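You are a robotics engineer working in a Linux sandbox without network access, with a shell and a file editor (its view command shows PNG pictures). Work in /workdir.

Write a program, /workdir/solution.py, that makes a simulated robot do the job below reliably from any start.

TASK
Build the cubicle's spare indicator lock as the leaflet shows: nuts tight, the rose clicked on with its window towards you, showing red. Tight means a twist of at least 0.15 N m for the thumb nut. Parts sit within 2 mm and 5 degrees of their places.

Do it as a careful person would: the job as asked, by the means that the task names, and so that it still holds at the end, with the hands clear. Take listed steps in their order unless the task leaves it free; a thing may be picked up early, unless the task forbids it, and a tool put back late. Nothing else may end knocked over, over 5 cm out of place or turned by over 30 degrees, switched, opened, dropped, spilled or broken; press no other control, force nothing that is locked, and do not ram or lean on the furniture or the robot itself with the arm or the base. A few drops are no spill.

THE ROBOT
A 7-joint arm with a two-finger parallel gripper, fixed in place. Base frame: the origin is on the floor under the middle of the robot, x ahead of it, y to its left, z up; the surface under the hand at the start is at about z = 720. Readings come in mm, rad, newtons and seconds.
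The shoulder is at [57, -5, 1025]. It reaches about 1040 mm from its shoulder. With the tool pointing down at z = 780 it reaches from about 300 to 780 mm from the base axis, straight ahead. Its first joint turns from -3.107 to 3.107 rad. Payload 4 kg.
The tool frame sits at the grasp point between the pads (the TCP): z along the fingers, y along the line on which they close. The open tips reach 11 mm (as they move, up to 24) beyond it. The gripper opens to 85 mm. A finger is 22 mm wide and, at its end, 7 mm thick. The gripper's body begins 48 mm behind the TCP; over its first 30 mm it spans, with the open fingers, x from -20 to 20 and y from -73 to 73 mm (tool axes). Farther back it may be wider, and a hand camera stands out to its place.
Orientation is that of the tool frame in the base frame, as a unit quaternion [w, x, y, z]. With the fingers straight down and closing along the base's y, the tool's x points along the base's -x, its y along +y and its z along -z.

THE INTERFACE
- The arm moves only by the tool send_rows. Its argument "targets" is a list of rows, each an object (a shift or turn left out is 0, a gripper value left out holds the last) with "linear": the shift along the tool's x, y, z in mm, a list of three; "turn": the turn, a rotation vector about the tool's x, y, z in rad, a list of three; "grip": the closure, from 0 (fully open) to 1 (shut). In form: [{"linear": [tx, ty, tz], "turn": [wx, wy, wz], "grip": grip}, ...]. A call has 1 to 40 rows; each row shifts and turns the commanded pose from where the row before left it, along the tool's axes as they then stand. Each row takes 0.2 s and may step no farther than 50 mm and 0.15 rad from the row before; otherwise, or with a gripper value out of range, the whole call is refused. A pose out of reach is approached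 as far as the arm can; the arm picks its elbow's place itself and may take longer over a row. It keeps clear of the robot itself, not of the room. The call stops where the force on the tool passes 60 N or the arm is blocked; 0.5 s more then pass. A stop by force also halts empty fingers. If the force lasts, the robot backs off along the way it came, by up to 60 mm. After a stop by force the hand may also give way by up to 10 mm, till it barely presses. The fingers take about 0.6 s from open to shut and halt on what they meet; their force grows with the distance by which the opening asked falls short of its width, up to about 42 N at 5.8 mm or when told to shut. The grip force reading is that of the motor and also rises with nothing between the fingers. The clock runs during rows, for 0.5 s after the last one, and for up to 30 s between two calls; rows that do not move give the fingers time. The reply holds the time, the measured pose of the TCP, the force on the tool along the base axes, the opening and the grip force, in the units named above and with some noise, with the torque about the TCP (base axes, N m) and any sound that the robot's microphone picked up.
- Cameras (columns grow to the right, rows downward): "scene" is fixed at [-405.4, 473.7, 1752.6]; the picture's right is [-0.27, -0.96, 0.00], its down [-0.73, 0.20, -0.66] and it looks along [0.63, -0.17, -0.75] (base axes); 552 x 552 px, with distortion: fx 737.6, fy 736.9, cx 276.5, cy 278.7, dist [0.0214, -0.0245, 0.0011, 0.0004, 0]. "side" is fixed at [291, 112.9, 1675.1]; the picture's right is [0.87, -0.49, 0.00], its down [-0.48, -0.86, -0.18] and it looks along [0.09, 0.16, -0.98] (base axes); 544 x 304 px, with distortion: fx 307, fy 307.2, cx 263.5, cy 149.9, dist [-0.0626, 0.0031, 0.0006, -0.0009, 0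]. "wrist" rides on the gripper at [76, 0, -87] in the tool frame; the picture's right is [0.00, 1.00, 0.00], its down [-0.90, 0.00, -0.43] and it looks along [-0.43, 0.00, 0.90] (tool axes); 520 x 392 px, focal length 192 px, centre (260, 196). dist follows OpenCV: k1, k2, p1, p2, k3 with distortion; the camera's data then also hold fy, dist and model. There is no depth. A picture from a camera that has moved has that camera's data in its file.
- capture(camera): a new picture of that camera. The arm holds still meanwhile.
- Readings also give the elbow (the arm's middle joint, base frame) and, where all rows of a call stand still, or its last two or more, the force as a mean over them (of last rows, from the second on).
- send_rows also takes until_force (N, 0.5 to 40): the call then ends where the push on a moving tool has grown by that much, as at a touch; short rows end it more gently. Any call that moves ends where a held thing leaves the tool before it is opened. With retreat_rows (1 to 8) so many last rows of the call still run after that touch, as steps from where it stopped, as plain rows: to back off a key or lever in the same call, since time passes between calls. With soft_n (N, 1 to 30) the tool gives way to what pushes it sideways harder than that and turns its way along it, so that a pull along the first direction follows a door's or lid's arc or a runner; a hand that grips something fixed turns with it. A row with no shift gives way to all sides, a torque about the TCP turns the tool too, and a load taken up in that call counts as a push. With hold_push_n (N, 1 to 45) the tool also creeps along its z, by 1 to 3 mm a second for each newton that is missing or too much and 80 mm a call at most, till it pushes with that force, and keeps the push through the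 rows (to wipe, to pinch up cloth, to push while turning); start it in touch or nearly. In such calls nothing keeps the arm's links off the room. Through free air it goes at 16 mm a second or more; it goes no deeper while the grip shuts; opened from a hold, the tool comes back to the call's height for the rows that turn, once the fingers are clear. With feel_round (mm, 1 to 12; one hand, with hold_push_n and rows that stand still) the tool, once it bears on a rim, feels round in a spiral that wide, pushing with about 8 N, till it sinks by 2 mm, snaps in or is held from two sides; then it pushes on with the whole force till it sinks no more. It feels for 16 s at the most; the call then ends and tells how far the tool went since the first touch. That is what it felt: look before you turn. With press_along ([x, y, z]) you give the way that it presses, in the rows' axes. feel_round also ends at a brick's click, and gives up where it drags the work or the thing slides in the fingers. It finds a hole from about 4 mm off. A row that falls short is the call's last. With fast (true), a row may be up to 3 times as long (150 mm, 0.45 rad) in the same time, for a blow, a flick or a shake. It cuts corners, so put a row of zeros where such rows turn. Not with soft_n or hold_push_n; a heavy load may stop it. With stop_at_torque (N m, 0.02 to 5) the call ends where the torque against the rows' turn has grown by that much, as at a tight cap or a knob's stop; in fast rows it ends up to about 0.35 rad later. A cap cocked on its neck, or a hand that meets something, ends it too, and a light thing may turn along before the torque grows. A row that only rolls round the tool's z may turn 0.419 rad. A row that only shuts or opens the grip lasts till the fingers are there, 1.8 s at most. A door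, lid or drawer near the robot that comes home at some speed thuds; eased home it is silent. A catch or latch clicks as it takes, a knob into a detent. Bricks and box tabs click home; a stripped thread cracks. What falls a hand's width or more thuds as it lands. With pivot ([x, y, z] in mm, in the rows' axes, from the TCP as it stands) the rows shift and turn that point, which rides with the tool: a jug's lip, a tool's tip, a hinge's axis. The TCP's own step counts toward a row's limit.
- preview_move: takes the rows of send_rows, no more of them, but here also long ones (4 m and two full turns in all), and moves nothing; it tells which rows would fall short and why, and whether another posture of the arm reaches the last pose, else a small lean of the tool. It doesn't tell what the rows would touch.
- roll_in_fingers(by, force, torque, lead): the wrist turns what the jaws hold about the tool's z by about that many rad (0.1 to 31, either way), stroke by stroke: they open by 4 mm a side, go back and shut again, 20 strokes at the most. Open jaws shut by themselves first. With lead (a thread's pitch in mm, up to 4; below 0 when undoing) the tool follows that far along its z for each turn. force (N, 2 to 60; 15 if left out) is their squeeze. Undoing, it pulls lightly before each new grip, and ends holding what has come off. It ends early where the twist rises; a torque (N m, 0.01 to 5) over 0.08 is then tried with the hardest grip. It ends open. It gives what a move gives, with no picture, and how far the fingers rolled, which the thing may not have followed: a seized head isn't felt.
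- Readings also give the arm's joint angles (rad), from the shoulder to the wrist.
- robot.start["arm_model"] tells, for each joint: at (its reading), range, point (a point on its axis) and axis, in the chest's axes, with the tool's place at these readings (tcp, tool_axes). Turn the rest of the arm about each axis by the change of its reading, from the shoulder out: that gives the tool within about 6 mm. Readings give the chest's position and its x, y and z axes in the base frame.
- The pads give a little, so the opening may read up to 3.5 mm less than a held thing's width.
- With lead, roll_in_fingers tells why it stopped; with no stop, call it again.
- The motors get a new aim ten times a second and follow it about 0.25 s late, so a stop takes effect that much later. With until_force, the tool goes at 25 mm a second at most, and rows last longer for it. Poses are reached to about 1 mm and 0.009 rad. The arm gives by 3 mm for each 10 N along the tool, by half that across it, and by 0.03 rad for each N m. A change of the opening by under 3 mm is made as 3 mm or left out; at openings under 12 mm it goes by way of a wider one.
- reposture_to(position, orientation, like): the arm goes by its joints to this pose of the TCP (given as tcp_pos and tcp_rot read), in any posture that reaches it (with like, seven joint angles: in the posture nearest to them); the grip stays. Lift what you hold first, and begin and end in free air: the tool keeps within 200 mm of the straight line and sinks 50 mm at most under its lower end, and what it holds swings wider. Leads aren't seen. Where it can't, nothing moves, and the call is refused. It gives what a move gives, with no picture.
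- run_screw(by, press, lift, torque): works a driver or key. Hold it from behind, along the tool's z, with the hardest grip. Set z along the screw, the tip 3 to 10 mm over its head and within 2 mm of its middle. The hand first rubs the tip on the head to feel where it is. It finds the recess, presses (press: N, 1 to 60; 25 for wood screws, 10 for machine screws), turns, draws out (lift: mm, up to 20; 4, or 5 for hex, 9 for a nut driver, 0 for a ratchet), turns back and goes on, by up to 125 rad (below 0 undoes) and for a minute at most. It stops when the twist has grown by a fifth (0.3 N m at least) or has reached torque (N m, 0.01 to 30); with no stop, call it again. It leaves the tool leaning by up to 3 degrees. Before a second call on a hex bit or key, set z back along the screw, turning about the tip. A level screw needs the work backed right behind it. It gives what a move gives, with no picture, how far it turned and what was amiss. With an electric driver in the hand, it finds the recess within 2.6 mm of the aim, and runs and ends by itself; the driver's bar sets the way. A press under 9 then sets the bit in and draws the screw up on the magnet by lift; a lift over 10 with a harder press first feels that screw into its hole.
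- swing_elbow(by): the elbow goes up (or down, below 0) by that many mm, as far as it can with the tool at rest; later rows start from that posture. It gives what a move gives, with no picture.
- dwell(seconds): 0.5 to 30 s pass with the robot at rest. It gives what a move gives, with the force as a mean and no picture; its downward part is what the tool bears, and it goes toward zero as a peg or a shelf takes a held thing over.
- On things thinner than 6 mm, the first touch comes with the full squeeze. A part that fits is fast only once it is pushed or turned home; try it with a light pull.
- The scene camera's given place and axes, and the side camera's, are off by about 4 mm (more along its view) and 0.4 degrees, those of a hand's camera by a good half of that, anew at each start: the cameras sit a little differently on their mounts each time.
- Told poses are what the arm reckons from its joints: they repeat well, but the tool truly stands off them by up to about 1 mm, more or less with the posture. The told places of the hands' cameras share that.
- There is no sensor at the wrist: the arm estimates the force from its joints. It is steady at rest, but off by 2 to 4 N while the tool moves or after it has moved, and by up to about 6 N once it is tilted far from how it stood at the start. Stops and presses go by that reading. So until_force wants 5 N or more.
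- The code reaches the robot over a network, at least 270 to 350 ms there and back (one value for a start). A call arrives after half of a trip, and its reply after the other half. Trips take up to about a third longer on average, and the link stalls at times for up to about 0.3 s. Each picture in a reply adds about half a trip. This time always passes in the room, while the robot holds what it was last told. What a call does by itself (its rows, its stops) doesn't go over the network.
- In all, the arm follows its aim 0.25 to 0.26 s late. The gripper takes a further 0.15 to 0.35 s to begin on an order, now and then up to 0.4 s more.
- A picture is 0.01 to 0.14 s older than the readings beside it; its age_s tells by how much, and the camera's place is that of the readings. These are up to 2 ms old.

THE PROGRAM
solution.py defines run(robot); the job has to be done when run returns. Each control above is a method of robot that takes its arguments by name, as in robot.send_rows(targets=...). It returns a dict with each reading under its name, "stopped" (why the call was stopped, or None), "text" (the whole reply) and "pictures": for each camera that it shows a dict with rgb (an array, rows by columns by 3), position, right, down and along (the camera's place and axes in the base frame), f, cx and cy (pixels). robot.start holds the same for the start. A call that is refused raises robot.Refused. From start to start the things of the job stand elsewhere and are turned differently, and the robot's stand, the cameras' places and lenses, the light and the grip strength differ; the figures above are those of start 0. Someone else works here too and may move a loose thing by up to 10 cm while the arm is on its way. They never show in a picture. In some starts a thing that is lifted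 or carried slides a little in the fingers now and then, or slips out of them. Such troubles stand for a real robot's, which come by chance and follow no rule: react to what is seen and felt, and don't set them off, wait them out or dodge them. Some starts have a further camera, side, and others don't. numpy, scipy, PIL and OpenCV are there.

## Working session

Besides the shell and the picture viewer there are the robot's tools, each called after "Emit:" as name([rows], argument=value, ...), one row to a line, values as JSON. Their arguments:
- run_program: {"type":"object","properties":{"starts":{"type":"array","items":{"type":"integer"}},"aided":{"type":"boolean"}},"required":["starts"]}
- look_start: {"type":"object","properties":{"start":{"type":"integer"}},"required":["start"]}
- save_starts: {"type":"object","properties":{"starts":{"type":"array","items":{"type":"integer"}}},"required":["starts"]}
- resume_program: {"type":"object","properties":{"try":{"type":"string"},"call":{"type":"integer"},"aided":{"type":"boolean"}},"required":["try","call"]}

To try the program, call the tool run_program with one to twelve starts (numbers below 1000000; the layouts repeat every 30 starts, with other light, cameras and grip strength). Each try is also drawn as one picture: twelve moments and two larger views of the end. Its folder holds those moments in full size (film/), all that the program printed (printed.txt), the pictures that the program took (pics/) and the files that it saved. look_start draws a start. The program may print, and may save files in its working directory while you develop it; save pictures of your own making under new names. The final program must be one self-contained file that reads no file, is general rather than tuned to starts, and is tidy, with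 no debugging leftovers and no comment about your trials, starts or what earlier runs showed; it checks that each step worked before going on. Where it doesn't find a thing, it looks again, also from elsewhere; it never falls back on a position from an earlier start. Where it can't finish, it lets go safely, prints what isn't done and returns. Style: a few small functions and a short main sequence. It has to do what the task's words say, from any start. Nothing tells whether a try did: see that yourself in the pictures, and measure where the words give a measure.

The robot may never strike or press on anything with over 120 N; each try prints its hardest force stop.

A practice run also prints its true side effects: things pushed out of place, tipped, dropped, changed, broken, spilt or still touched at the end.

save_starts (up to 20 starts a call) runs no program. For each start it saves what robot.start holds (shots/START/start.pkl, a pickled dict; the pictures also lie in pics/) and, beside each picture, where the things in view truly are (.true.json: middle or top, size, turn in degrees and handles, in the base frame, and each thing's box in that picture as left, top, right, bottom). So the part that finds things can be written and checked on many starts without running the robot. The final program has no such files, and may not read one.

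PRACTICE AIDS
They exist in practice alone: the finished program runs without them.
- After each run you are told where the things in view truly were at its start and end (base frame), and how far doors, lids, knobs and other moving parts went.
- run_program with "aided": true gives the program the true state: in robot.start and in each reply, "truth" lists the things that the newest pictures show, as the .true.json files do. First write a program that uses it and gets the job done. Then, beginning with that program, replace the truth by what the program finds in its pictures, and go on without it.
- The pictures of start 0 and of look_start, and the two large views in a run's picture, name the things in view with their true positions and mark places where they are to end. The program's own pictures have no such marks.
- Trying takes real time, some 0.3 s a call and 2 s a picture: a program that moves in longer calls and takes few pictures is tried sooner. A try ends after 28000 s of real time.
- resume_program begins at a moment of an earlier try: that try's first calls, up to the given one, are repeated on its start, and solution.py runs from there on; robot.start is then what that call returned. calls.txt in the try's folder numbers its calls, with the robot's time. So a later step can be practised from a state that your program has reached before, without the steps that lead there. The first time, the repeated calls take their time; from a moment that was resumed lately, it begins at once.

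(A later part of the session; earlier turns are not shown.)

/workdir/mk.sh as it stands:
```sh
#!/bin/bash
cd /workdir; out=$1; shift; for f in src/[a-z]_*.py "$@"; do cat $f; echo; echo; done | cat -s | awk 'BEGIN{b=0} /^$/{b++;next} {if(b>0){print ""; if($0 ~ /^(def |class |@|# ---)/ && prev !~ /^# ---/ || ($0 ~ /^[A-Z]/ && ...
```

Emit:
run_program(starts=[211,212,214,215,217,218,219,220,222,223,225,226], aided=true)

```text
start 211: the program ran to its end; ended at 2015 s after 618 calls; force stops 0; side effects: none; picture: runs/032_start211/film.png
truly, at the start (base frame, mm): click block middle [382.0, 496.0, 735.0], turned -109.0 degrees; crank hub middle [320.0, 623.0, 738.0], turned -11.0 degrees; sliding latch bar middle [424.0, 636.0, 736.0], turned -35.0 degrees; cover plate middle [474.0, 424.0, 739.0], turned -45.0 degrees; red and blue indicator disc middle [633.0, 318.0, 738.0], turned 173.0 degrees; thumb nut middle [670.0, 287.0, 735.0], turned -43.0 degrees; thumb nut middle [557.0, 267.0, 735.0], turned -133.0 degrees; window rose middle [740.0, 382.0, 736.0], turned 45.0 degrees; green work board middle [527.0, 477.0, 730.0], turned -45.0 degrees; lock case middle [562.0, 513.0, 750.0], turned -45.0 degrees
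truly, at the end (base frame, mm): click block middle [538.0, 536.0, 749.0], turned -46.0 degrees; crank hub middle [556.0, 519.0, 752.0], turned -45.0 degrees; sliding latch bar middle [588.0, 487.0, 750.0], turned -45.0 degrees; cover plate middle [561.0, 513.0, 759.0], turned -44.0 degrees; red and blue indicator disc middle [551.0, 523.0, 761.0], turned -46.0 degrees; thumb nut middle [610.0, 487.0, 765.0], turned 35.0 degrees; thumb nut middle [513.0, 539.0, 765.0], turned 109.0 degrees; window rose middle [551.0, 523.0, 766.0], turned -46.0 degrees; lock case middle [562.0, 513.0, 750.0], turned -45.0 degrees; green work board middle [527.0, 478.0, 730.0], turned -45.0 degrees; lock leaflet middle [693.0, 643.0, 853.0], turned -45.0 degrees
Trouble: the move ended early: stopped in row 4: the held thing left the tool; the commanded pose is now the measured one.
Trouble: the move ended early: stopped in row 4: the held thing left the tool; the commanded pose is now the measured one.
Trouble: the move ended early: stopped in row 12: the held thing left the tool; the commanded pose is now the measured one.
Trouble: the move ended early: stopped in row 10: the held thing left the tool; the commanded pose is now the measured one.
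Trouble: the disc has slid in the fingers.
The lock is assembled.
real 3897 cpu 738 pics 162

start 212: the program ran to its end; ended at 1355 s after 399 calls; force stops 0; side effects: none; picture: runs/032_start212/film.png
truly, at the start (base frame, mm): click block middle [314.0, 416.0, 735.0], turned 49.0 degrees; crank hub middle [372.0, 330.0, 738.0], turned 157.0 degrees; sliding latch bar middle [387.0, 405.0, 736.0], turned 132.0 degrees; cover plate middle [474.0, 283.0, 739.0], turned -45.0 degrees; red and blue indicator disc middle [434.0, 232.0, 729.0], turned 54.0 degrees; thumb nut middle [561.0, 275.0, 735.0], turned 125.0 degrees; thumb nut middle [677.0, 175.0, 735.0], turned -130.0 degrees; window rose middle [630.0, 51.0, 734.0], turned -13.0 degrees; green work board middle [527.0, 336.0, 730.0], turned -45.0 degrees; lock case middle [562.0, 371.0, 750.0], turned -45.0 degrees; lock leaflet middle [693.0, 502.0, 853.0], turned -45.0 degrees
truly, at the end (base frame, mm): click block middle [539.0, 395.0, 749.0], turned -45.0 degrees; crank hub middle [557.0, 377.0, 752.0], turned -44.0 degrees; sliding latch bar middle [590.0, 345.0, 750.0], turned -45.0 degrees; cover plate middle [563.0, 372.0, 759.0], turned -45.0 degrees; red and blue indicator disc middle [553.0, 382.0, 761.0], turned -43.0 degrees; thumb nut middle [514.0, 398.0, 765.0], turned 107.0 degrees; thumb nut middle [611.0, 345.0, 765.0], turned -88.0 degrees; window rose middle [554.0, 381.0, 766.0], turned -45.0 degrees; lock case middle [563.0, 372.0, 750.0], turned -45.0 degrees; green work board middle [527.0, 336.0, 730.0], turned -45.0 degrees; lock leaflet middle [693.0, 502.0, 853.0], turned -45.0 degrees
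Trouble: the click block has slid in the fingers.
The lock is assembled.
real 2782 cpu 353 pics 98

start 214: the program ran to its end; ended at 1507 s after 429 calls; force stops 0; side effects: none; picture: runs/032_start214/film.png
truly, at the start (base frame, mm): click block middle [291.0, 599.0, 735.0], turned -33.0 degrees; crank hub middle [215.0, 463.0, 738.0], turned 66.0 degrees; sliding latch bar middle [298.0, 473.0, 736.0], turned 117.0 degrees; cover plate middle [368.0, 318.0, 739.0], turned -45.0 degrees; red and blue indicator disc middle [426.0, 229.0, 738.0], turned -138.0 degrees; thumb nut middle [514.0, 78.0, 731.0], turned 56.0 degrees; thumb nut middle [482.0, 171.0, 735.0], turned -98.0 degrees; window rose middle [588.0, 215.0, 736.0], turned 174.0 degrees; green work board middle [421.0, 371.0, 730.0], turned -45.0 degrees; lock case middle [456.0, 407.0, 750.0], turned -45.0 degrees; lock leaflet middle [606.0, 523.0, 853.0], turned -46.0 degrees
truly, at the end (base frame, mm): click block middle [433.0, 430.0, 749.0], turned -45.0 degrees; crank hub middle [451.0, 413.0, 752.0], turned -45.0 degrees; sliding latch bar middle [483.0, 380.0, 750.0], turned -44.0 degrees; cover plate middle [457.0, 407.0, 759.0], turned -45.0 degrees; red and blue indicator disc middle [447.0, 417.0, 761.0], turned -45.0 degrees; thumb nut middle [505.0, 381.0, 765.0], turned 123.0 degrees; thumb nut middle [408.0, 433.0, 765.0], turned -159.0 degrees; window rose middle [447.0, 417.0, 766.0], turned -44.0 degrees; lock case middle [456.0, 407.0, 750.0], turned -45.0 degrees; green work board middle [421.0, 371.0, 730.0], turned -45.0 degrees; lock leaflet middle [606.0, 523.0, 853.0], turned -46.0 degrees
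Trouble: the disc is not where it was.
The lock is assembled.
real 2996 cpu 415 pics 111

start 215: the simulator could not run this start; take another

start 217: the program ran to its end; ended at 1278 s after 347 calls; force stops 0; side effects: none; picture: runs/032_start217/film.png
truly, at the start (base frame, mm): click block middle [419.0, 495.0, 735.0], turned -88.0 degrees; crank hub middle [564.0, 466.0, 738.0], turned 69.0 degrees; sliding latch bar middle [465.0, 440.0, 736.0], turned -139.0 degrees; cover plate middle [544.0, 283.0, 739.0], turned -45.0 degrees; red and blue indicator disc middle [450.0, 344.0, 738.0], turned -57.0 degrees; thumb nut middle [588.0, 159.0, 735.0], turned 114.0 degrees; thumb nut middle [685.0, 199.0, 735.0], turned 83.0 degrees; window rose middle [677.0, 74.0, 736.0], turned 48.0 degrees
truly, at the end (base frame, mm): click block middle [609.0, 395.0, 749.0], turned -45.0 degrees; crank hub middle [628.0, 377.0, 752.0], turned -45.0 degrees; sliding latch bar middle [660.0, 345.0, 750.0], turned -45.0 degrees; cover plate middle [633.0, 372.0, 759.0], turned -45.0 degrees; red and blue indicator disc middle [623.0, 381.0, 761.0], turned -44.0 degrees; thumb nut middle [584.0, 397.0, 765.0], turned -108.0 degrees; thumb nut middle [682.0, 345.0, 765.0], turned 65.0 degrees; window rose middle [623.0, 381.0, 766.0], turned -45.0 degrees; lock case middle [633.0, 371.0, 750.0], turned -45.0 degrees; green work board middle [598.0, 336.0, 730.0], turned -45.0 degrees; lock leaflet middle [763.0, 502.0, 853.0], turned -45.0 degrees
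The lock is assembled.
real 2674 cpu 345 pics 89

start 218: the program ran to its end; ended at 1727 s after 503 calls; force stops 0; side effects: none; picture: runs/032_start218/film.png
truly, at the start (base frame, mm): click block middle [483.0, 123.0, 735.0], turned 131.0 degrees; crank hub middle [374.0, -114.0, 738.0], turned 116.0 degrees; sliding latch bar middle [558.0, 69.0, 736.0], turned 38.0 degrees; cover plate middle [435.0, -85.0, 739.0], turned -90.0 degrees; red and blue indicator disc middle [419.0, 51.0, 738.0], turned 148.0 degrees; thumb nut middle [362.0, -248.0, 730.0], turned 65.0 degrees; thumb nut middle [581.0, -265.0, 735.0], turned 31.0 degrees; window rose middle [498.0, -320.0, 736.0], turned -152.0 degrees; green work board middle [510.0, -85.0, 730.0], turned -90.0 degrees; lock case middle [560.0, -85.0, 750.0], turned -90.0 degrees
truly, at the end (base frame, mm): click block middle [560.0, -52.0, 749.0], turned -90.0 degrees; crank hub middle [560.0, -77.0, 752.0], turned -91.0 degrees; sliding latch bar middle [560.0, -123.0, 750.0], turned -90.0 degrees; cover plate middle [561.0, -86.0, 759.0], turned -90.0 degrees; red and blue indicator disc middle [560.0, -71.0, 761.0], turned -91.0 degrees; thumb nut middle [576.0, -138.0, 765.0], turned -40.0 degrees; thumb nut middle [544.0, -32.0, 765.0], turned -116.0 degrees; window rose middle [561.0, -72.0, 766.0], turned -90.0 degrees; lock case middle [560.0, -85.0, 750.0], turned -90.0 degrees; green work board middle [510.0, -85.0, 730.0], turned -90.0 degrees; lock leaflet middle [745.0, -85.0, 853.0], turned -90.0 degrees
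Trouble: the move ended early: stopped in row 13: the held thing left the tool; the commanded pose is now the measured one.
Trouble: the fingers met something beside the left nut.
Trouble: the move ended early: stopped in row 11: the held thing left the tool; the commanded pose is now the measured one.
The lock is assembled.
real 3897 cpu 879 pics 131

start 219: the program ran to its end; ended at 1629 s after 483 calls; force stops 0; side effects: none; picture: runs/032_start219/film.png
truly, at the start (base frame, mm): click block middle [314.0, 359.0, 735.0], turned -108.0 degrees; crank hub middle [357.0, 254.0, 738.0], turned -113.0 degrees; sliding latch bar middle [421.0, 361.0, 736.0], turned -77.0 degrees; cover plate middle [509.0, 177.0, 739.0], turned -45.0 degrees; red and blue indicator disc middle [715.0, 171.0, 738.0], turned 133.0 degrees; thumb nut middle [433.0, 256.0, 735.0], turned 2.0 degrees; thumb nut middle [641.0, 149.0, 735.0], turned 166.0 degrees; window rose middle [713.0, 36.0, 736.0], turned -31.0 degrees; green work board middle [562.0, 230.0, 730.0], turned -45.0 degrees; lock case middle [597.0, 265.0, 750.0], turned -45.0 degrees
truly, at the end (base frame, mm): click block middle [574.0, 289.0, 749.0], turned -46.0 degrees; crank hub middle [593.0, 271.0, 752.0], turned -43.0 degrees; sliding latch bar middle [625.0, 238.0, 750.0], turned -45.0 degrees; cover plate middle [599.0, 265.0, 759.0], turned -45.0 degrees; red and blue indicator disc middle [589.0, 275.0, 761.0], turned -43.0 degrees; thumb nut middle [549.0, 291.0, 765.0], turned -119.0 degrees; thumb nut middle [647.0, 239.0, 765.0], turned 48.0 degrees; window rose middle [589.0, 275.0, 766.0], turned -45.0 degrees; lock case middle [598.0, 265.0, 750.0], turned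 -45.0 degrees; green work board middle [562.0, 230.0, 730.0], turned -45.0 degrees; lock leaflet middle [740.0, 395.0, 853.0], turned -45.0 degrees
Trouble: the click block is no longer where it was.
Trouble: the click block is not where it was.
Trouble: the move ended early: stopped in row 13: the held thing left the tool; the commanded pose is now the measured one.
Trouble: the fingers met something beside the right nut.
The lock is assembled.
real 3295 cpu 463 pics 131

start 220: the program ran to its end; ended at 1370 s after 396 calls; force stops 0; side effects: none; picture: runs/032_start220/film.png
truly, at the start (base frame, mm): click block middle [321.0, 511.0, 735.0], turned -64.0 degrees; crank hub middle [324.0, 385.0, 738.0], turned -165.0 degrees; sliding latch bar middle [389.0, 460.0, 736.0], turned -35.0 degrees; cover plate middle [438.0, 248.0, 739.0], turned -45.0 degrees; red and blue indicator disc middle [435.0, 489.0, 738.0], turned 59.0 degrees; thumb nut middle [481.0, 160.0, 735.0], turned 126.0 degrees; thumb nut middle [542.0, 183.0, 735.0], turned -179.0 degrees; window rose middle [600.0, 161.0, 736.0], turned 58.0 degrees; green work board middle [491.0, 301.0, 730.0], turned -45.0 degrees; lock case middle [527.0, 336.0, 750.0], turned -45.0 degrees; lock leaflet middle [657.0, 467.0, 853.0], turned -45.0 degrees
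truly, at the end (base frame, mm): click block middle [503.0, 359.0, 749.0], turned -45.0 degrees; crank hub middle [521.0, 342.0, 752.0], turned -47.0 degrees; sliding latch bar middle [554.0, 309.0, 750.0], turned -45.0 degrees; cover plate middle [527.0, 336.0, 759.0], turned -45.0 degrees; red and blue indicator disc middle [517.0, 346.0, 761.0], turned -47.0 degrees; thumb nut middle [478.0, 362.0, 765.0], turned -77.0 degrees; thumb nut middle [576.0, 310.0, 765.0], turned 119.0 degrees; window rose middle [517.0, 346.0, 766.0], turned -45.0 degrees; lock case middle [527.0, 336.0, 750.0], turned -45.0 degrees; green work board middle [492.0, 301.0, 730.0], turned -45.0 degrees; lock leaflet middle [657.0, 467.0, 853.0], turned -45.0 degrees
Trouble: the latch bar is not where it was.
The lock is assembled.
real 2849 cpu 374 pics 103

start 222: the program ran to its end; ended at 1384 s after 391 calls; force stops 0; side effects: none; picture: runs/032_start222/film.png
truly, at the start (base frame, mm): click block middle [487.0, 193.0, 735.0], turned -77.0 degrees; crank hub middle [334.0, 546.0, 738.0], turned -23.0 degrees; sliding latch bar middle [416.0, 529.0, 736.0], turned -106.0 degrees; cover plate middle [438.0, 318.0, 739.0], turned -45.0 degrees; red and blue indicator disc middle [570.0, 81.0, 729.0], turned -77.0 degrees; thumb nut middle [379.0, 400.0, 735.0], turned -135.0 degrees; thumb nut middle [539.0, 181.0, 735.0], turned -7.0 degrees; window rose middle [650.0, 263.0, 736.0], turned 173.0 degrees; green work board middle [491.0, 371.0, 730.0], turned -45.0 degrees; lock case middle [527.0, 407.0, 750.0], turned -45.0 degrees; lock leaflet middle [720.0, 475.0, 853.0], turned -45.0 degrees
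truly, at the end (base frame, mm): click block middle [504.0, 431.0, 749.0], turned -44.0 degrees; crank hub middle [521.0, 412.0, 752.0], turned -43.0 degrees; sliding latch bar middle [554.0, 381.0, 750.0], turned -44.0 degrees; cover plate middle [527.0, 407.0, 759.0], turned -45.0 degrees; red and blue indicator disc middle [517.0, 416.0, 761.0], turned -44.0 degrees; thumb nut middle [576.0, 381.0, 765.0], turned -78.0 degrees; thumb nut middle [478.0, 433.0, 765.0], turned -5.0 degrees; window rose middle [517.0, 417.0, 766.0], turned -44.0 degrees; lock case middle [527.0, 407.0, 750.0], turned -45.0 degrees; green work board middle [492.0, 371.0, 730.0], turned -45.0 degrees; lock leaflet middle [720.0, 475.0, 853.0], turned -45.0 degrees
The lock is assembled.
real 3054 cpu 440 pics 93

start 223: the program ran to its end; ended at 1299 s after 353 calls; force stops 0; side effects: none; picture: runs/032_start223/film.png
truly, at the start (base frame, mm): click block middle [356.0, 189.0, 735.0], turned -7.0 degrees; crank hub middle [329.0, 362.0, 738.0], turned -61.0 degrees; sliding latch bar middle [419.0, 320.0, 736.0], turned 168.0 degrees; cover plate middle [474.0, 142.0, 739.0], turned -45.0 degrees; red and blue indicator disc middle [671.0, 156.0, 738.0], turned -178.0 degrees; thumb nut middle [641.0, -45.0, 735.0], turned -116.0 degrees; thumb nut middle [510.0, 45.0, 735.0], turned 3.0 degrees; window rose middle [730.0, 108.0, 736.0], turned 109.0 degrees; green work board middle [527.0, 195.0, 730.0], turned -45.0 degrees; lock case middle [562.0, 230.0, 750.0], turned -45.0 degrees
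truly, at the end (base frame, mm): click block middle [539.0, 254.0, 749.0], turned -45.0 degrees; crank hub middle [557.0, 236.0, 752.0], turned -45.0 degrees; sliding latch bar middle [589.0, 204.0, 750.0], turned -44.0 degrees; cover plate middle [563.0, 230.0, 759.0], turned -45.0 degrees; red and blue indicator disc middle [553.0, 240.0, 761.0], turned -46.0 degrees; thumb nut middle [514.0, 256.0, 765.0], turned 176.0 degrees; thumb nut middle [611.0, 204.0, 765.0], turned -7.0 degrees; window rose middle [553.0, 240.0, 766.0], turned -44.0 degrees; lock case middle [563.0, 230.0, 750.0], turned -45.0 degrees; green work board middle [527.0, 195.0, 730.0], turned -45.0 degrees; lock leaflet middle [693.0, 361.0, 853.0], turned -45.0 degrees
The lock is assembled.
real 2753 cpu 355 pics 89

start 225: the program ran to its end; ended at 1316 s after 363 calls; force stops 0; side effects: none; picture: runs/032_start225/film.png
truly, at the start (base frame, mm): click block middle [473.0, 684.0, 735.0], turned -91.0 degrees; crank hub middle [302.0, 527.0, 738.0], turned 164.0 degrees; sliding latch bar middle [413.0, 599.0, 736.0], turned -111.0 degrees; cover plate middle [474.0, 424.0, 739.0], turned -45.0 degrees; red and blue indicator disc middle [631.0, 342.0, 738.0], turned 90.0 degrees; thumb nut middle [571.0, 381.0, 735.0], turned 29.0 degrees; thumb nut middle [583.0, 299.0, 735.0], turned 27.0 degrees; window rose middle [617.0, 198.0, 736.0], turned -149.0 degrees
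truly, at the end (base frame, mm): click block middle [538.0, 537.0, 749.0], turned -45.0 degrees; crank hub middle [556.0, 519.0, 752.0], turned -45.0 degrees; sliding latch bar middle [589.0, 486.0, 750.0], turned -45.0 degrees; cover plate middle [562.0, 513.0, 759.0], turned -45.0 degrees; red and blue indicator disc middle [552.0, 523.0, 761.0], turned -46.0 degrees; thumb nut middle [513.0, 539.0, 765.0], turned -147.0 degrees; thumb nut middle [611.0, 487.0, 765.0], turned -6.0 degrees; window rose middle [552.0, 523.0, 766.0], turned -45.0 degrees; lock case middle [562.0, 513.0, 750.0], turned -45.0 degrees; green work board middle [527.0, 478.0, 730.0], turned -45.0 degrees; lock leaflet middle [693.0, 643.0, 853.0], turned -45.0 degrees
The lock is assembled.
real 2533 cpu 345 pics 89

start 226: the program ran to its end; ended at 1343 s after 356 calls; force stops 0; side effects: none; picture: runs/032_start226/film.png
truly, at the start (base frame, mm): click block middle [337.0, 361.0, 735.0], turned -160.0 degrees; crank hub middle [291.0, 251.0, 738.0], turned -76.0 degrees; sliding latch bar middle [438.0, 325.0, 736.0], turned -89.0 degrees; cover plate middle [474.0, 142.0, 739.0], turned -45.0 degrees; red and blue indicator disc middle [790.0, 98.0, 738.0], turned 68.0 degrees; thumb nut middle [690.0, 166.0, 735.0], turned -139.0 degrees; thumb nut middle [549.0, 69.0, 735.0], turned -97.0 degrees; window rose middle [702.0, 48.0, 736.0], turned 29.0 degrees; lock case middle [562.0, 230.0, 750.0], turned -45.0 degrees; green work board middle [527.0, 195.0, 730.0], turned -45.0 degrees; lock leaflet middle [693.0, 361.0, 853.0], turned -45.0 degrees
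truly, at the end (base frame, mm): click block middle [539.0, 253.0, 749.0], turned -45.0 degrees; crank hub middle [557.0, 236.0, 752.0], turned -45.0 degrees; sliding latch bar middle [589.0, 203.0, 750.0], turned -45.0 degrees; cover plate middle [563.0, 230.0, 759.0], turned -45.0 degrees; red and blue indicator disc middle [552.0, 240.0, 761.0], turned -45.0 degrees; thumb nut middle [611.0, 204.0, 765.0], turned -153.0 degrees; thumb nut middle [514.0, 256.0, 765.0], turned 171.0 degrees; window rose middle [553.0, 240.0, 766.0], turned -44.0 degrees; lock case middle [562.0, 230.0, 750.0], turned -45.0 degrees; green work board middle [527.0, 195.0, 730.0], turned -45.0 degrees; lock leaflet middle [693.0, 361.0, 853.0], turned -45.0 degrees
The lock is assembled.
real 3166 cpu 475 pics 89
```

```bash
cd /workdir && cat mkfinal.sh && ./mkfinal.sh; wc solution.py; pgrep -af "free -m"; ls
```

```text
#!/bin/bash
cd /workdir; ./mk.sh /tmp/final_raw.py; grep -v '#DBG' /tmp/final_raw.py > ${1:-solution.py}; python -m pyflakes ${1:-solution.py} 2>/dev/null; python -c "import ast,sys; ast.parse(open('${1:-solution.py}').read())"; wc ${1:-solution.py}
 1494  9848 73842 solution.py
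 1494  9848 73842 solution.py
bars.pkl
body.py
calls.py
cmp.py
crops.py
dev.py
e1.py
e2.py
e3.py
e4.py
e5.py
edit.py
eng0.py
ex22.pkl
ex23.pkl
ex_bar.pkl
ex_block.pkl
ex_cover.pkl
ex_disc.pkl
ex_hub.pkl
ex_nut.pkl
ex_rose.pkl
exp1.py
exp2.py
exp3.py
exp4.py
exp5.py
exp6.py
f1.py
fault.py
fit6.pkl
geo.py
hubfit.py
hue.pkl
lib.py
lib0.py
lib_025.py
mem.txt
mk.sh
mkex.py
mkfinal.sh
mkresume.py
mont.py
mounts.pkl
o1.txt
o2.txt
ortho.py
pics
rolls.py
runs
seats.py
sh2.sh
sh3.sh
shots
show.sh
solution.py
src
src_015
src_016
src_021
src_021b
src_022
src_024
src_025
src_026
src_032
start0
state.py
summ.py
t1.py
t10.py
t11.py
t12.py
t13.py
t14.py
t15.py
t16.py
t17.py
t18.py
t19.py
t2.py
t20.py
t21.py
t22.py
t23.py
t24.py
t25.py
t26.py
t27.py
t28.py
t29.py
t3.py
t30.py
t30b.py
t31.py
t32.py
t33.py
t34.py
t35.py
t36.py
t37.py
t38.py
t39.py
t4.py
t40.py
t41.py
t42.py
t43.py
t44.py
t45.py
t46.py
t47.py
t48.py
t49.py
t5.py
t50.py
t51.py
t52.py
t53.py
t54.py
t55.py
t56.py
t57.py
t58.py
t59.py
t6.py
t60.py
t61.py
t62.py
t7.py
t8.py
t9.py
tail.py
up.py
v
x1.py
```

```bash
cd /workdir && sed -n 1,420p solution.py
```

```text
"""Assembles the cubicle's indicator lock in the leaflet's order.

Lengths are in mm, angles in rad. Poses are 4 x 4 matrices. Each part is found and measured by
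matching a model of its edges to the hand camera's pictures.
"""
import copy
import re
from contextlib import suppress
from dataclasses import dataclass
from functools import cache, cached_property
from itertools import islice, product

import cv2
import numpy as np
from numpy.linalg import inv, norm
from scipy.sparse import csr_matrix
from scipy.spatial.transform import Rotation


class Trouble(Exception):
    """A step did not work out."""


# ---------------------------------------------------------------- poses

def spin(vector):
    return Rotation.from_rotvec(vector).as_matrix()


def spin_of(matrix):
    return Rotation.from_matrix(matrix[:3, :3]).as_rotvec()


def pose(place=(0, 0, 0), axes=np.eye(3)):
    m = np.eye(4)
    m[:3, :3], m[:3, 3] = axes, place
    return m


def shift(x=0.0, y=0.0, z=0.0):
    return pose((x, y, z))


def turn(x=0.0, y=0.0, z=0.0):
    return pose(axes=spin((x, y, z)))


def twist(six):
    return pose(six[:3], spin(six[3:]))


def twist_of(m):
    return np.r_[m[:3, 3], spin_of(m)]


def apply(m, points):
    """Maps points by a pose, or by each pose of a stack."""
    if m.ndim == 2:
        return np.asarray(points) @ m[:3, :3].T + m[:3, 3]
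    return points @ m[:, :3, :3].transpose(0, 2, 1) + m[:, None, :3, 3]


def wrap(angle):
    return (angle + np.pi) % (2 * np.pi) - np.pi


def heading(m):
    return np.arctan2(m[..., 1, 0], m[..., 0, 0])


def tilt(m):
    return np.arccos(np.clip(m[..., 2, 2], -1, 1))


def levelled(m):
    return pose(m[:3, 3]) @ turn(z=heading(m))


def apart(a, b):
    """The distance and the angle between two poses."""
    return norm((a - b)[:3, 3]), norm(spin_of(inv(a) @ b))


def blend(known, seen):
    """A pose part of the way to what a single picture shows, or all the way if that is clearly different."""
    way = twist_of(inv(known) @ seen)
    return known @ twist(way * np.clip(norm(way * (1, 1, 1, 25, 25, 25)) - 1, 0.4, 1))


def grid(*axes):
    return np.stack(np.meshgrid(*axes, indexing="ij"), -1).reshape(-1, len(axes)).astype(float)


def round_about(count):
    return np.arange(count) * 2 * np.pi / count


def second(pair):
    return pair[1]


DOWN = turn(x=np.pi)


# ---------------------------------------------------------------- shapes

GREY, BRASS, RED, BLUE, GREEN, EDGES = range(6)


class Shape:
    """Boxes and upright cylinders, with points sampled along the edges that show."""

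    def __init__(self):
        self.boxes, self.cylinders, self.guards, self.spots = [], [], [], np.zeros((0, 4))
        self.points, self.tangents = np.zeros((0, 3)), np.zeros((0, 3))

    @staticmethod
    def steps(length):
        count = max(2, int(length / 1.3))
        return (np.arange(count) + 0.5) / count

    def edge(self, points, tangents):
        self.points, self.tangents = np.vstack([self.points, points]), np.vstack([self.tangents, tangents])
        return self

    def line(self, a, b):
        way = np.subtract(b, a)
        t = self.steps(norm(way))[:, None]
        return self.edge(a + t * way, 0 * t + way / norm(way))

    def arc(self, x, y, r, z, start=0.0, span=2 * np.pi):
        a = start + span * self.steps(r * span)
        return self.edge(np.c_[x + r * np.cos(a), y + r * np.sin(a), z + 0 * a], np.c_[-np.sin(a), np.cos(a), 0 * a])

    def loop(self, corners, z):
        for a, b in zip(corners, corners[1:] + corners[:1]):
            self.line((*a, z), (*b, z))
        return self

    def rect(self, x0, x1, y0, y1, z):
        return self.loop([(x0, y0), (x1, y0), (x1, y1), (x0, y1)], z)

    def solid(self, x0, x1, y0, y1, z0, z1):
        self.boxes.append(np.sort([[x0, y0, z0], [x1, y1, z1]], axis=0))
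        return self

    def box(self, x0, x1, y0, y1, z0, z1):
        for x, y in (x0, y0), (x0, y1), (x1, y0), (x1, y1):
            self.line((x, y, z0), (x, y, z1))
        return self.solid(x0, x1, y0, y1, z0, z1).rect(x0, x1, y0, y1, z0).rect(x0, x1, y0, y1, z1)

    def rod(self, x, y, r, z0, z1):
        self.cylinders.append((x, y, r, z0, z1))
        return self

    def cylinder(self, x, y, r, z0, z1):
        return self.rod(x, y, r, z0, z1).arc(x, y, r, z0).arc(x, y, r, z1)

    def guard(self, x, y, r, z0, z1):
        """A cylinder that is in the fingers' way but hides nothing."""
        self.guards.append((x, y, r, z0, z1))
        return self

    def paint(self, colour, xs, ys, zs):
        """Notes spots within the shape at which it shows a colour."""
        self.spots = np.vstack([self.spots, grid(xs, ys, zs, [colour])])
        return self

    @cached_property
    def middle(self):
        return (self.points.min(0) + self.points.max(0)) / 2

    @cached_property
    def radius(self):
        return norm(self.points - self.middle, axis=1).max()

    @cached_property
    def centroid(self):
        cells = self.middle + grid(*[np.linspace(-1, 1, 41) * self.radius] * 3)
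        return cells[self.distance(cells) < 0].mean(0)

    def outline(self, eyes, every=1):
        """Edge points and their directions, as seen from each of the eyes."""
        points, tangents = [np.tile(self.points[::every], (len(eyes), 1, 1))], [self.tangents[::every]]
        for x, y, r, z0, z1 in self.cylinders:
            dx, dy, t = eyes[:, :1] - x, eyes[:, 1:2] - y, self.steps((z1 - z0) / every)
            for side in -1, 1:
                a = np.arctan2(dy, dx) + side * np.arccos(r / np.maximum(r, np.hypot(dx, dy))) + 0 * t
                points.append(np.stack([x + r * np.cos(a), y + r * np.sin(a), z0 + (z1 - z0) * t + 0 * a], -1))
                tangents.append(np.tile([0, 0, 1.0], (len(t), 1)))
        return np.concatenate(points, 1), np.vstack(tangents)

    def hides(self, points, eye, skin=0.06):
        """Whether a solid lies between each point and the eye."""
        ray = eye - points + 1e-7
        hidden = np.zeros(ray.shape[:-1], bool)
        for low, high in self.boxes:
            enter, leave = 0, 1
            for k in range(3):
                a, b = (low[k] + skin - points[..., k]) / ray[..., k], (high[k] - skin - points[..., k]) / ray[..., k]
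                enter, leave = np.maximum(enter, np.minimum(a, b)), np.minimum(leave, np.maximum(a, b))
            hidden |= enter < leave
        flat = (ray[..., :2] ** 2).sum(-1)
        for x, y, r, z0, z1 in self.cylinders:
            q = points[..., :2] - (x, y)
            middle = -(q * ray[..., :2]).sum(-1) / flat
            half = np.sqrt((middle ** 2 - ((q ** 2).sum(-1) - (r - skin) ** 2) / flat).clip(0))
            a, b = (z0 + skin - points[..., 2]) / ray[..., 2], (z1 - skin - points[..., 2]) / ray[..., 2]
            hidden |= (np.maximum(middle - half, np.minimum(a, b)).clip(0)
                       < np.minimum(middle + half, np.maximum(a, b)).clip(max=1))
        return hidden

    def distance(self, points):
        """From each point to the nearest solid, below zero inside."""
        gaps = [abs(points - (low + high) / 2) - (high - low) / 2 for low, high in self.boxes]
        gaps += [np.stack([norm(points[..., :2] - (x, y), axis=-1) - r,
                           abs(points[..., 2] - (z0 + z1) / 2) - (z1 - z0) / 2], -1)
                 for x, y, r, z0, z1 in self.cylinders + self.guards]
        return np.min([norm(g.clip(0), axis=-1) + g.max(-1).clip(max=0) for g in gaps], axis=0)


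def clearance(points, things):
    """From each point to the nearest of the things, which are pairs of a shape and its pose."""
    least = np.full(len(points), 99.0)
    for shape, at in things:
        local = apply(inv(at), points)
        near = norm(local - shape.middle, axis=1) < shape.radius + 60
        if near.any():
            least[near] = np.minimum(least[near], shape.distance(local[near]))
    return least


def case_shape():
    s = Shape().box(-85, 85, -43, 43, 0, 10).solid(-65, 65, -28, 28, 10, 14).solid(-65, -62.1, -28, 28, 10, 27.7)
    half = [(62.1, 8.6), (65, 8.6), (65, 28), (-65, 28)]
    s.loop(half + [(x, -y) for x, y in half[::-1]] + [(62.1, -25.1), (-62.1, -25.1), (-62.1, 25.1), (62.1, 25.1)], 27.7)
    s.cylinder(-14, 0, 10, 14, 17.8).arc(-14, 0, 6.3, 17.8)
    for k in -1, 1:
        s.solid(-65, 65, 25.1 * k, 28 * k, 10, 27.7).solid(62.1, 65, 8.6 * k, 28 * k, 10, 27.7)
        s.box(22, 28, 8.4 * k, 11.9 * k, 14, 21).rod(-36, 9 * k, 2, 14, 22)
        s.cylinder(53 * k, 16 * k, 4.5, 14, 27.9).rod(53 * k, 16 * k, 2.5, 27.9, 41)
    return s.paint(GREY, (-80, -30, 30, 80), (-38, 0, 38), [9])


def block_shape():
    s = Shape().box(-5.95, 5.95, -14.95, 14.95, 0, 12.8).box(5.7, 11.4, -2.9, 2.9, 4.4, 12.6)
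    for y, z in grid((-9, 9), (0, 12.8)):
        s.arc(0, y, 2.25, z)
    for z in (4.4, 12.6) * 2:  # the tongue alone tells which way is up, so it counts threefold
        s.rect(6, 11.4, -2.9, 2.9, z)
    return s.paint(GREY, (-4, 4), (-13, -4, 4, 13), (2, 11)).paint(GREY, [9], [0], [9])


def hub_shape():
    s = Shape().cylinder(0, 0, 5.75, 0.4, 4.2).cylinder(0, 0, 8.95, 4.2, 7.6).rod(0, 0, 7.85, 7.6, 17.7)
    s.arc(0, 0, 7.85, 7.6).rod(0, 0, 6.9, 17.7, 18.45).arc(0, 0, 7.2, 18.55).rect(-3.1, 3.1, -3.1, 3.1, 18.8)
    s.paint(BRASS, (-4.5, 4.5), (-4.5, 4.5), (6, 11, 16)).paint(BRASS, (11, 14, 18), (-2.8, 2.8), [6.3])
    return s.box(8, 20.4, -4.5, 4.5, 5, 7.7).cylinder(16.4, 0, 2.1, 7.7, 12.5)


def bar_shape():
    s = Shape().box(-22.1, 40.9, -7.8, 7.8, 0, 13).box(-41.15, -22.1, -10, 10, 9.2, 13.25)
    s.rect(-38.3, -32.2, -5.9, 5.9, 9.2).rect(-38.3, -32.2, -5.9, 5.9, 13.25)
    return s.paint(GREY, (-15, 0, 20, 38), (-5.5, 5.5), (2, 11)).paint(GREY, [-27], (-7, 7), [11])


def ring_shape():
    """The cover, with only the edges of its middle hole and of the ring round that."""
    s = Shape().solid(-65, 65, -28, 28, 0, 2).guard(-14, 0, 20.6, 2, 4.6)
    return s.arc(-14, 0, 8.5, 2).arc(-14, 0, 18.1, 4.6).arc(-14, 0, 20.6, 4.6)


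def cover_shape():
    s = ring_shape().rect(-65, 65, -28, 28, 2).arc(53, 16, 3, 2).arc(-53, -16, 3, 2)
    return s.paint(GREY, (-61, -30, 0, 30, 61), (-24, 24), [1])


def nut_shape():
    s = Shape().cylinder(0, 0, 10, 0, 12).arc(0, 0, 2.6, 12).arc(0, 0, 2.6, 0)
    return s.paint(BRASS, (-5.5, 5.5), (-5.5, 5.5), (2, 6, 10))


def disc_shape():
    s = Shape().cylinder(0, 0, 17, 10, 18).box(-3, 3, -3, 3, 0, 10)
    s.line((-17, 0, 18), (17, 0, 18)).line((-17, 0, 10), (17, 0, 10))
    return s.paint(RED, (-10, 0, 10), (-10, -5), [15]).paint(BLUE, (-10, 0, 10), (5, 10), [15])


def rose_shape():
    s = Shape().cylinder(0, 0, 24, 0, 12.6).rod(0, 0, 22.5, 12.6, 14.2).arc(0, 0, 22.5, 14.2)
    s.arc(0, 0, 21, 0).paint(GREY, (-15, 15), (-15, 0, 15), (3, 12)).paint(GREY, (-6, 6), (-2, 11), (3, 12))
    s.paint(GREY, (-21.5, 21.5), [0], [6]).paint(GREY, [0], (-21.5, 21.5), [6])
    start, span = np.radians(-129), np.radians(78)
    for _ in range(3):  # the window alone tells the turn, so it counts threefold
        s.arc(0, 0, 7.6, 14.2, start, span).arc(0, 0, 16.2, 14.2, start, span)
        for a in start, start + span:
            s.line(*[(r * np.cos(a), r * np.sin(a), 14.2) for r in (7.6, 16.2)])
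    return s


def board_shape():
    """The work board with its rests, and the table under it."""
    s = Shape().solid(-289, 289, -133.5, 133.5, -60, 0).rect(-288.7, 288.7, -133.3, 133.3, 0)
    s.solid(-700, 700, -180, 400, -60, -9)
    return s.solid(-60, 60, -98, -52, 0, 8).rod(-220, -65, 11.5, 0, 5).rod(145, 10, 11.5, 0, 12.5)


def tip_depth(gap):
    """How far the fingertips reach beyond the TCP at this opening."""
    return np.sqrt(56 ** 2 - (gap / 2 - 6) ** 2) - 31.9


def finger_shape(gap):
    """What hides things from the hand camera, in the tool frame."""
    s, tip = Shape().solid(-35, 35, -45, 45, -140, -48), tip_depth(gap)
    for k in -1, 1:
        s.solid(-12, 12, k * (gap / 2 + 0.5), k * (gap / 2 + 10), tip - 40, tip + 1)
        s.solid(-21, 21, k * max(gap / 2 - 6, 8), k * (gap / 2 + 40), -70, tip - 36)
    return s


def pad_shape():
    """The edges of the wide open pads, in the tool frame."""
    s = Shape()
    for k in -1, 1:
        s.line((11, 49.3 * k, -24), (11, 49.3 * k, 8)).line((11, 44.25 * k, -24), (11, 44.25 * k, 5))
        s.line((-10.75, 42.6 * k, -24), (-10.75, 42.6 * k, 5.5)).line((-5, 42.6 * k, 11.5), (5, 42.6 * k, 11.5))
        s.line((11, 44.6 * k, -25.75), (11, 48.3 * k, -25.75)).line((11, 44.6 * k, 8.75), (11, 48.3 * k, 8.75))
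    return s


@cache
def hand_points(*gaps):
    """Points on the hand and wrist, with the fingers at each of these openings, in the tool frame."""
    points = [grid((45, 70, 98), (0, 45), (-72, -100, -125)), grid((-40, 0, 40), (0, 45), (-120, -190, -260, -340))]
    for gap in gaps:
        y, tip = gap / 2, tip_depth(gap)
        points += [grid(np.linspace(-11, 11, 7), (y, y + 3.4, y + 6.8), tip - np.array([0, 3, 6, 10, 16, 24]))]
        points += [grid((-8, 0, 8), [y + 3 + 0.4 * up], [tip - up]) for up in (13, 19, 26, 37)]
        points += [grid((-20, 0, 20), (0, 20, y + 31), (-35, -48, -78))]
    return np.vstack([np.vstack(points) * (1, side, 1) for side in (-1, 1)])


@dataclass(eq=False)
class Part:
    name: str
    shape: Shape
    seat: tuple  # where it belongs, in the case's frame
    depth: float  # from where it first meets what takes it, down to its seat
    slack: float  # how far above its seat it may be let go
    leeway: float  # a tilt from which it falls back upright
    holds: list  # for each: a frame at the point to grip, z out of the part; the width; the turns about that z
    halfway: float = 1.87  # a tilt from which it doesn't fall back upside down
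    at: np.ndarray = None  # where it was last seen
    tracked: bool = False  # whether it has been followed to there since a close look
    decoys: tuple = ()  # places where a close look didn't show it
    misses: tuple = ()  # poses of the tool in which a grip on it failed
    refuge: np.ndarray = None  # where to put it down if need be
    tight: bool = False  # whether it was felt to tighten
    fitted: bool = False

    @property
    def certain(self):
        """The likeness above which a find is trusted. Hub and nuts look much alike."""
        return 0.4 if self.shape in (HUB, NUT) else 0.3

    @cached_property
    def grasps(self):
        """Poses of the tool in the part's frame, with the widths gripped and how awkward they are."""
        leans, sides, bites = np.radians([0, 8, 15, 23, 32, 41, 50, 65, 80, 95]), (0, 2, 4, 6, 8), (5, 3, 1.5, 8, 11)
        poses, widths, costs = [], [], []
        for rank, (frame, width, yaws) in enumerate(self.holds):
            turns = frame @ np.array([turn(z=yaw) for yaw in yaws])
            for lean, side, bite in product({*leans, *-leans}, {*sides, *np.negative(sides)}, bites):
                poses += list(turns @ turn(y=lean) @ shift(side, 0, tip_depth(width) - bite) @ DOWN)
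                costs += [0.5 * rank + 0.8 * abs(lean) + 0.03 * abs(side) + 0.02 * abs(bite - 5) + 0.5 * (bite < 2)] * len(yaws)
                widths += [width] * len(yaws)
        return np.array(poses), np.array(widths), np.array(costs)


def lock_parts():
    """In the leaflet's order. Seated, all are turned like the case."""
    ways, all_round = round_about(2), round_about(24)
    block = [(shift(z=10), 30, ways), (shift(2.7, 0, 10), 17.3, ways + np.pi / 2)]
    block += [(shift(z=12.8) @ DOWN @ frame, width, yaws) for frame, width, yaws in block]
    block += [(shift(3 * k, 0, 6.4) @ turn(y=k * np.pi / 2), 12.8, ways + np.pi / 2) for k in (-1, 1)]
    hub = [(shift(z=15), 15.6, all_round), (shift(z=6) @ DOWN, 17.9, all_round)]
    hub += [(shift(0, k, 9.5) @ turn(x=-k * np.pi / 2), 18.8, ways) for k in (-1, 1)]
    bar = [(shift(-1, 0, 11), 15.8, ways), (shift(-1, 0, 2) @ DOWN, 15.8, ways)]
    bar += [(shift(7, 6.3 * k, 6.5) @ turn(x=-k * np.pi / 2), 13, ways) for k in (-1, 1)]
    bar += [(shift(-31, 0, 13), 20, ways), (shift(22, 0, 11), 15.8, ways)]
    cover = [(shift(x, 0, -0.5), 56, ways) for x in (0, -25, 25, -48, 48)]
    nut = [(shift(z=6.5), 20, all_round), (shift(z=5.5) @ DOWN, 20, all_round)]
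    disc = [(shift(z=15), 34, all_round), (shift(z=13) @ DOWN, 34, all_round)]
    rose = [(shift(z=7), 48, all_round), (shift(z=7) @ DOWN, 48, all_round)]
    return [Part("click block", block_shape(), (-36, 0, 14), 9, 6.3, 0.3, block),
            Part("crank hub", HUB, (-14, 0, 14), 4, 1.8, 0.2, hub),
            Part("latch bar", bar_shape(), (37.75, 0, 14), 14, 4, 0.65, bar),
            Part("cover", COVER, (0, 0, 28), 14, 7, 0, cover),
            Part("left nut", NUT, (-53, -16, 36), 6, 2, 0.5, nut),
            Part("right nut", NUT, (53, 16, 36), 6, 2, 0.5, nut),
            Part("disc", DISC, (-14, 0, 23), 10, 6, 0.1, disc, 1.65),
            Part("rose", ROSE, (-14, 0, 30), 12, 3.2, 0.5, rose, 1.15)]


CASE, HUB, COVER, RING, NUT = case_shape(), hub_shape(), cover_shape(), ring_shape(), nut_shape()
DISC, ROSE, BOARD, PADS = disc_shape(), rose_shape(), board_shape(), pad_shape()
LEAFLET, LEAFLET_PLACE = Shape().box(-350, 350, 0, 60, -20, 320), shift(0, 134, -9) @ turn(x=-np.pi / 6)
NUT_FLIP = shift(z=12) @ DOWN
BOARD_HEIGHT = 729
NUT_TORQUE = 0.23  # N m: well over the 0.15 asked, and under what makes the fingers slip
TOLD_MOUNT = shift(75.8, 0, -86.65) @ turn(y=-0.4447) @ turn(z=np.pi / 2)


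# ---------------------------------------------------------------- fitting shapes to pictures

REACHES = 3, 3, 2, 2, 2, 1.5, 1.5, 1, 1  # in pixels: how far each round of a fit looks for edges


def hues(rgb):
```

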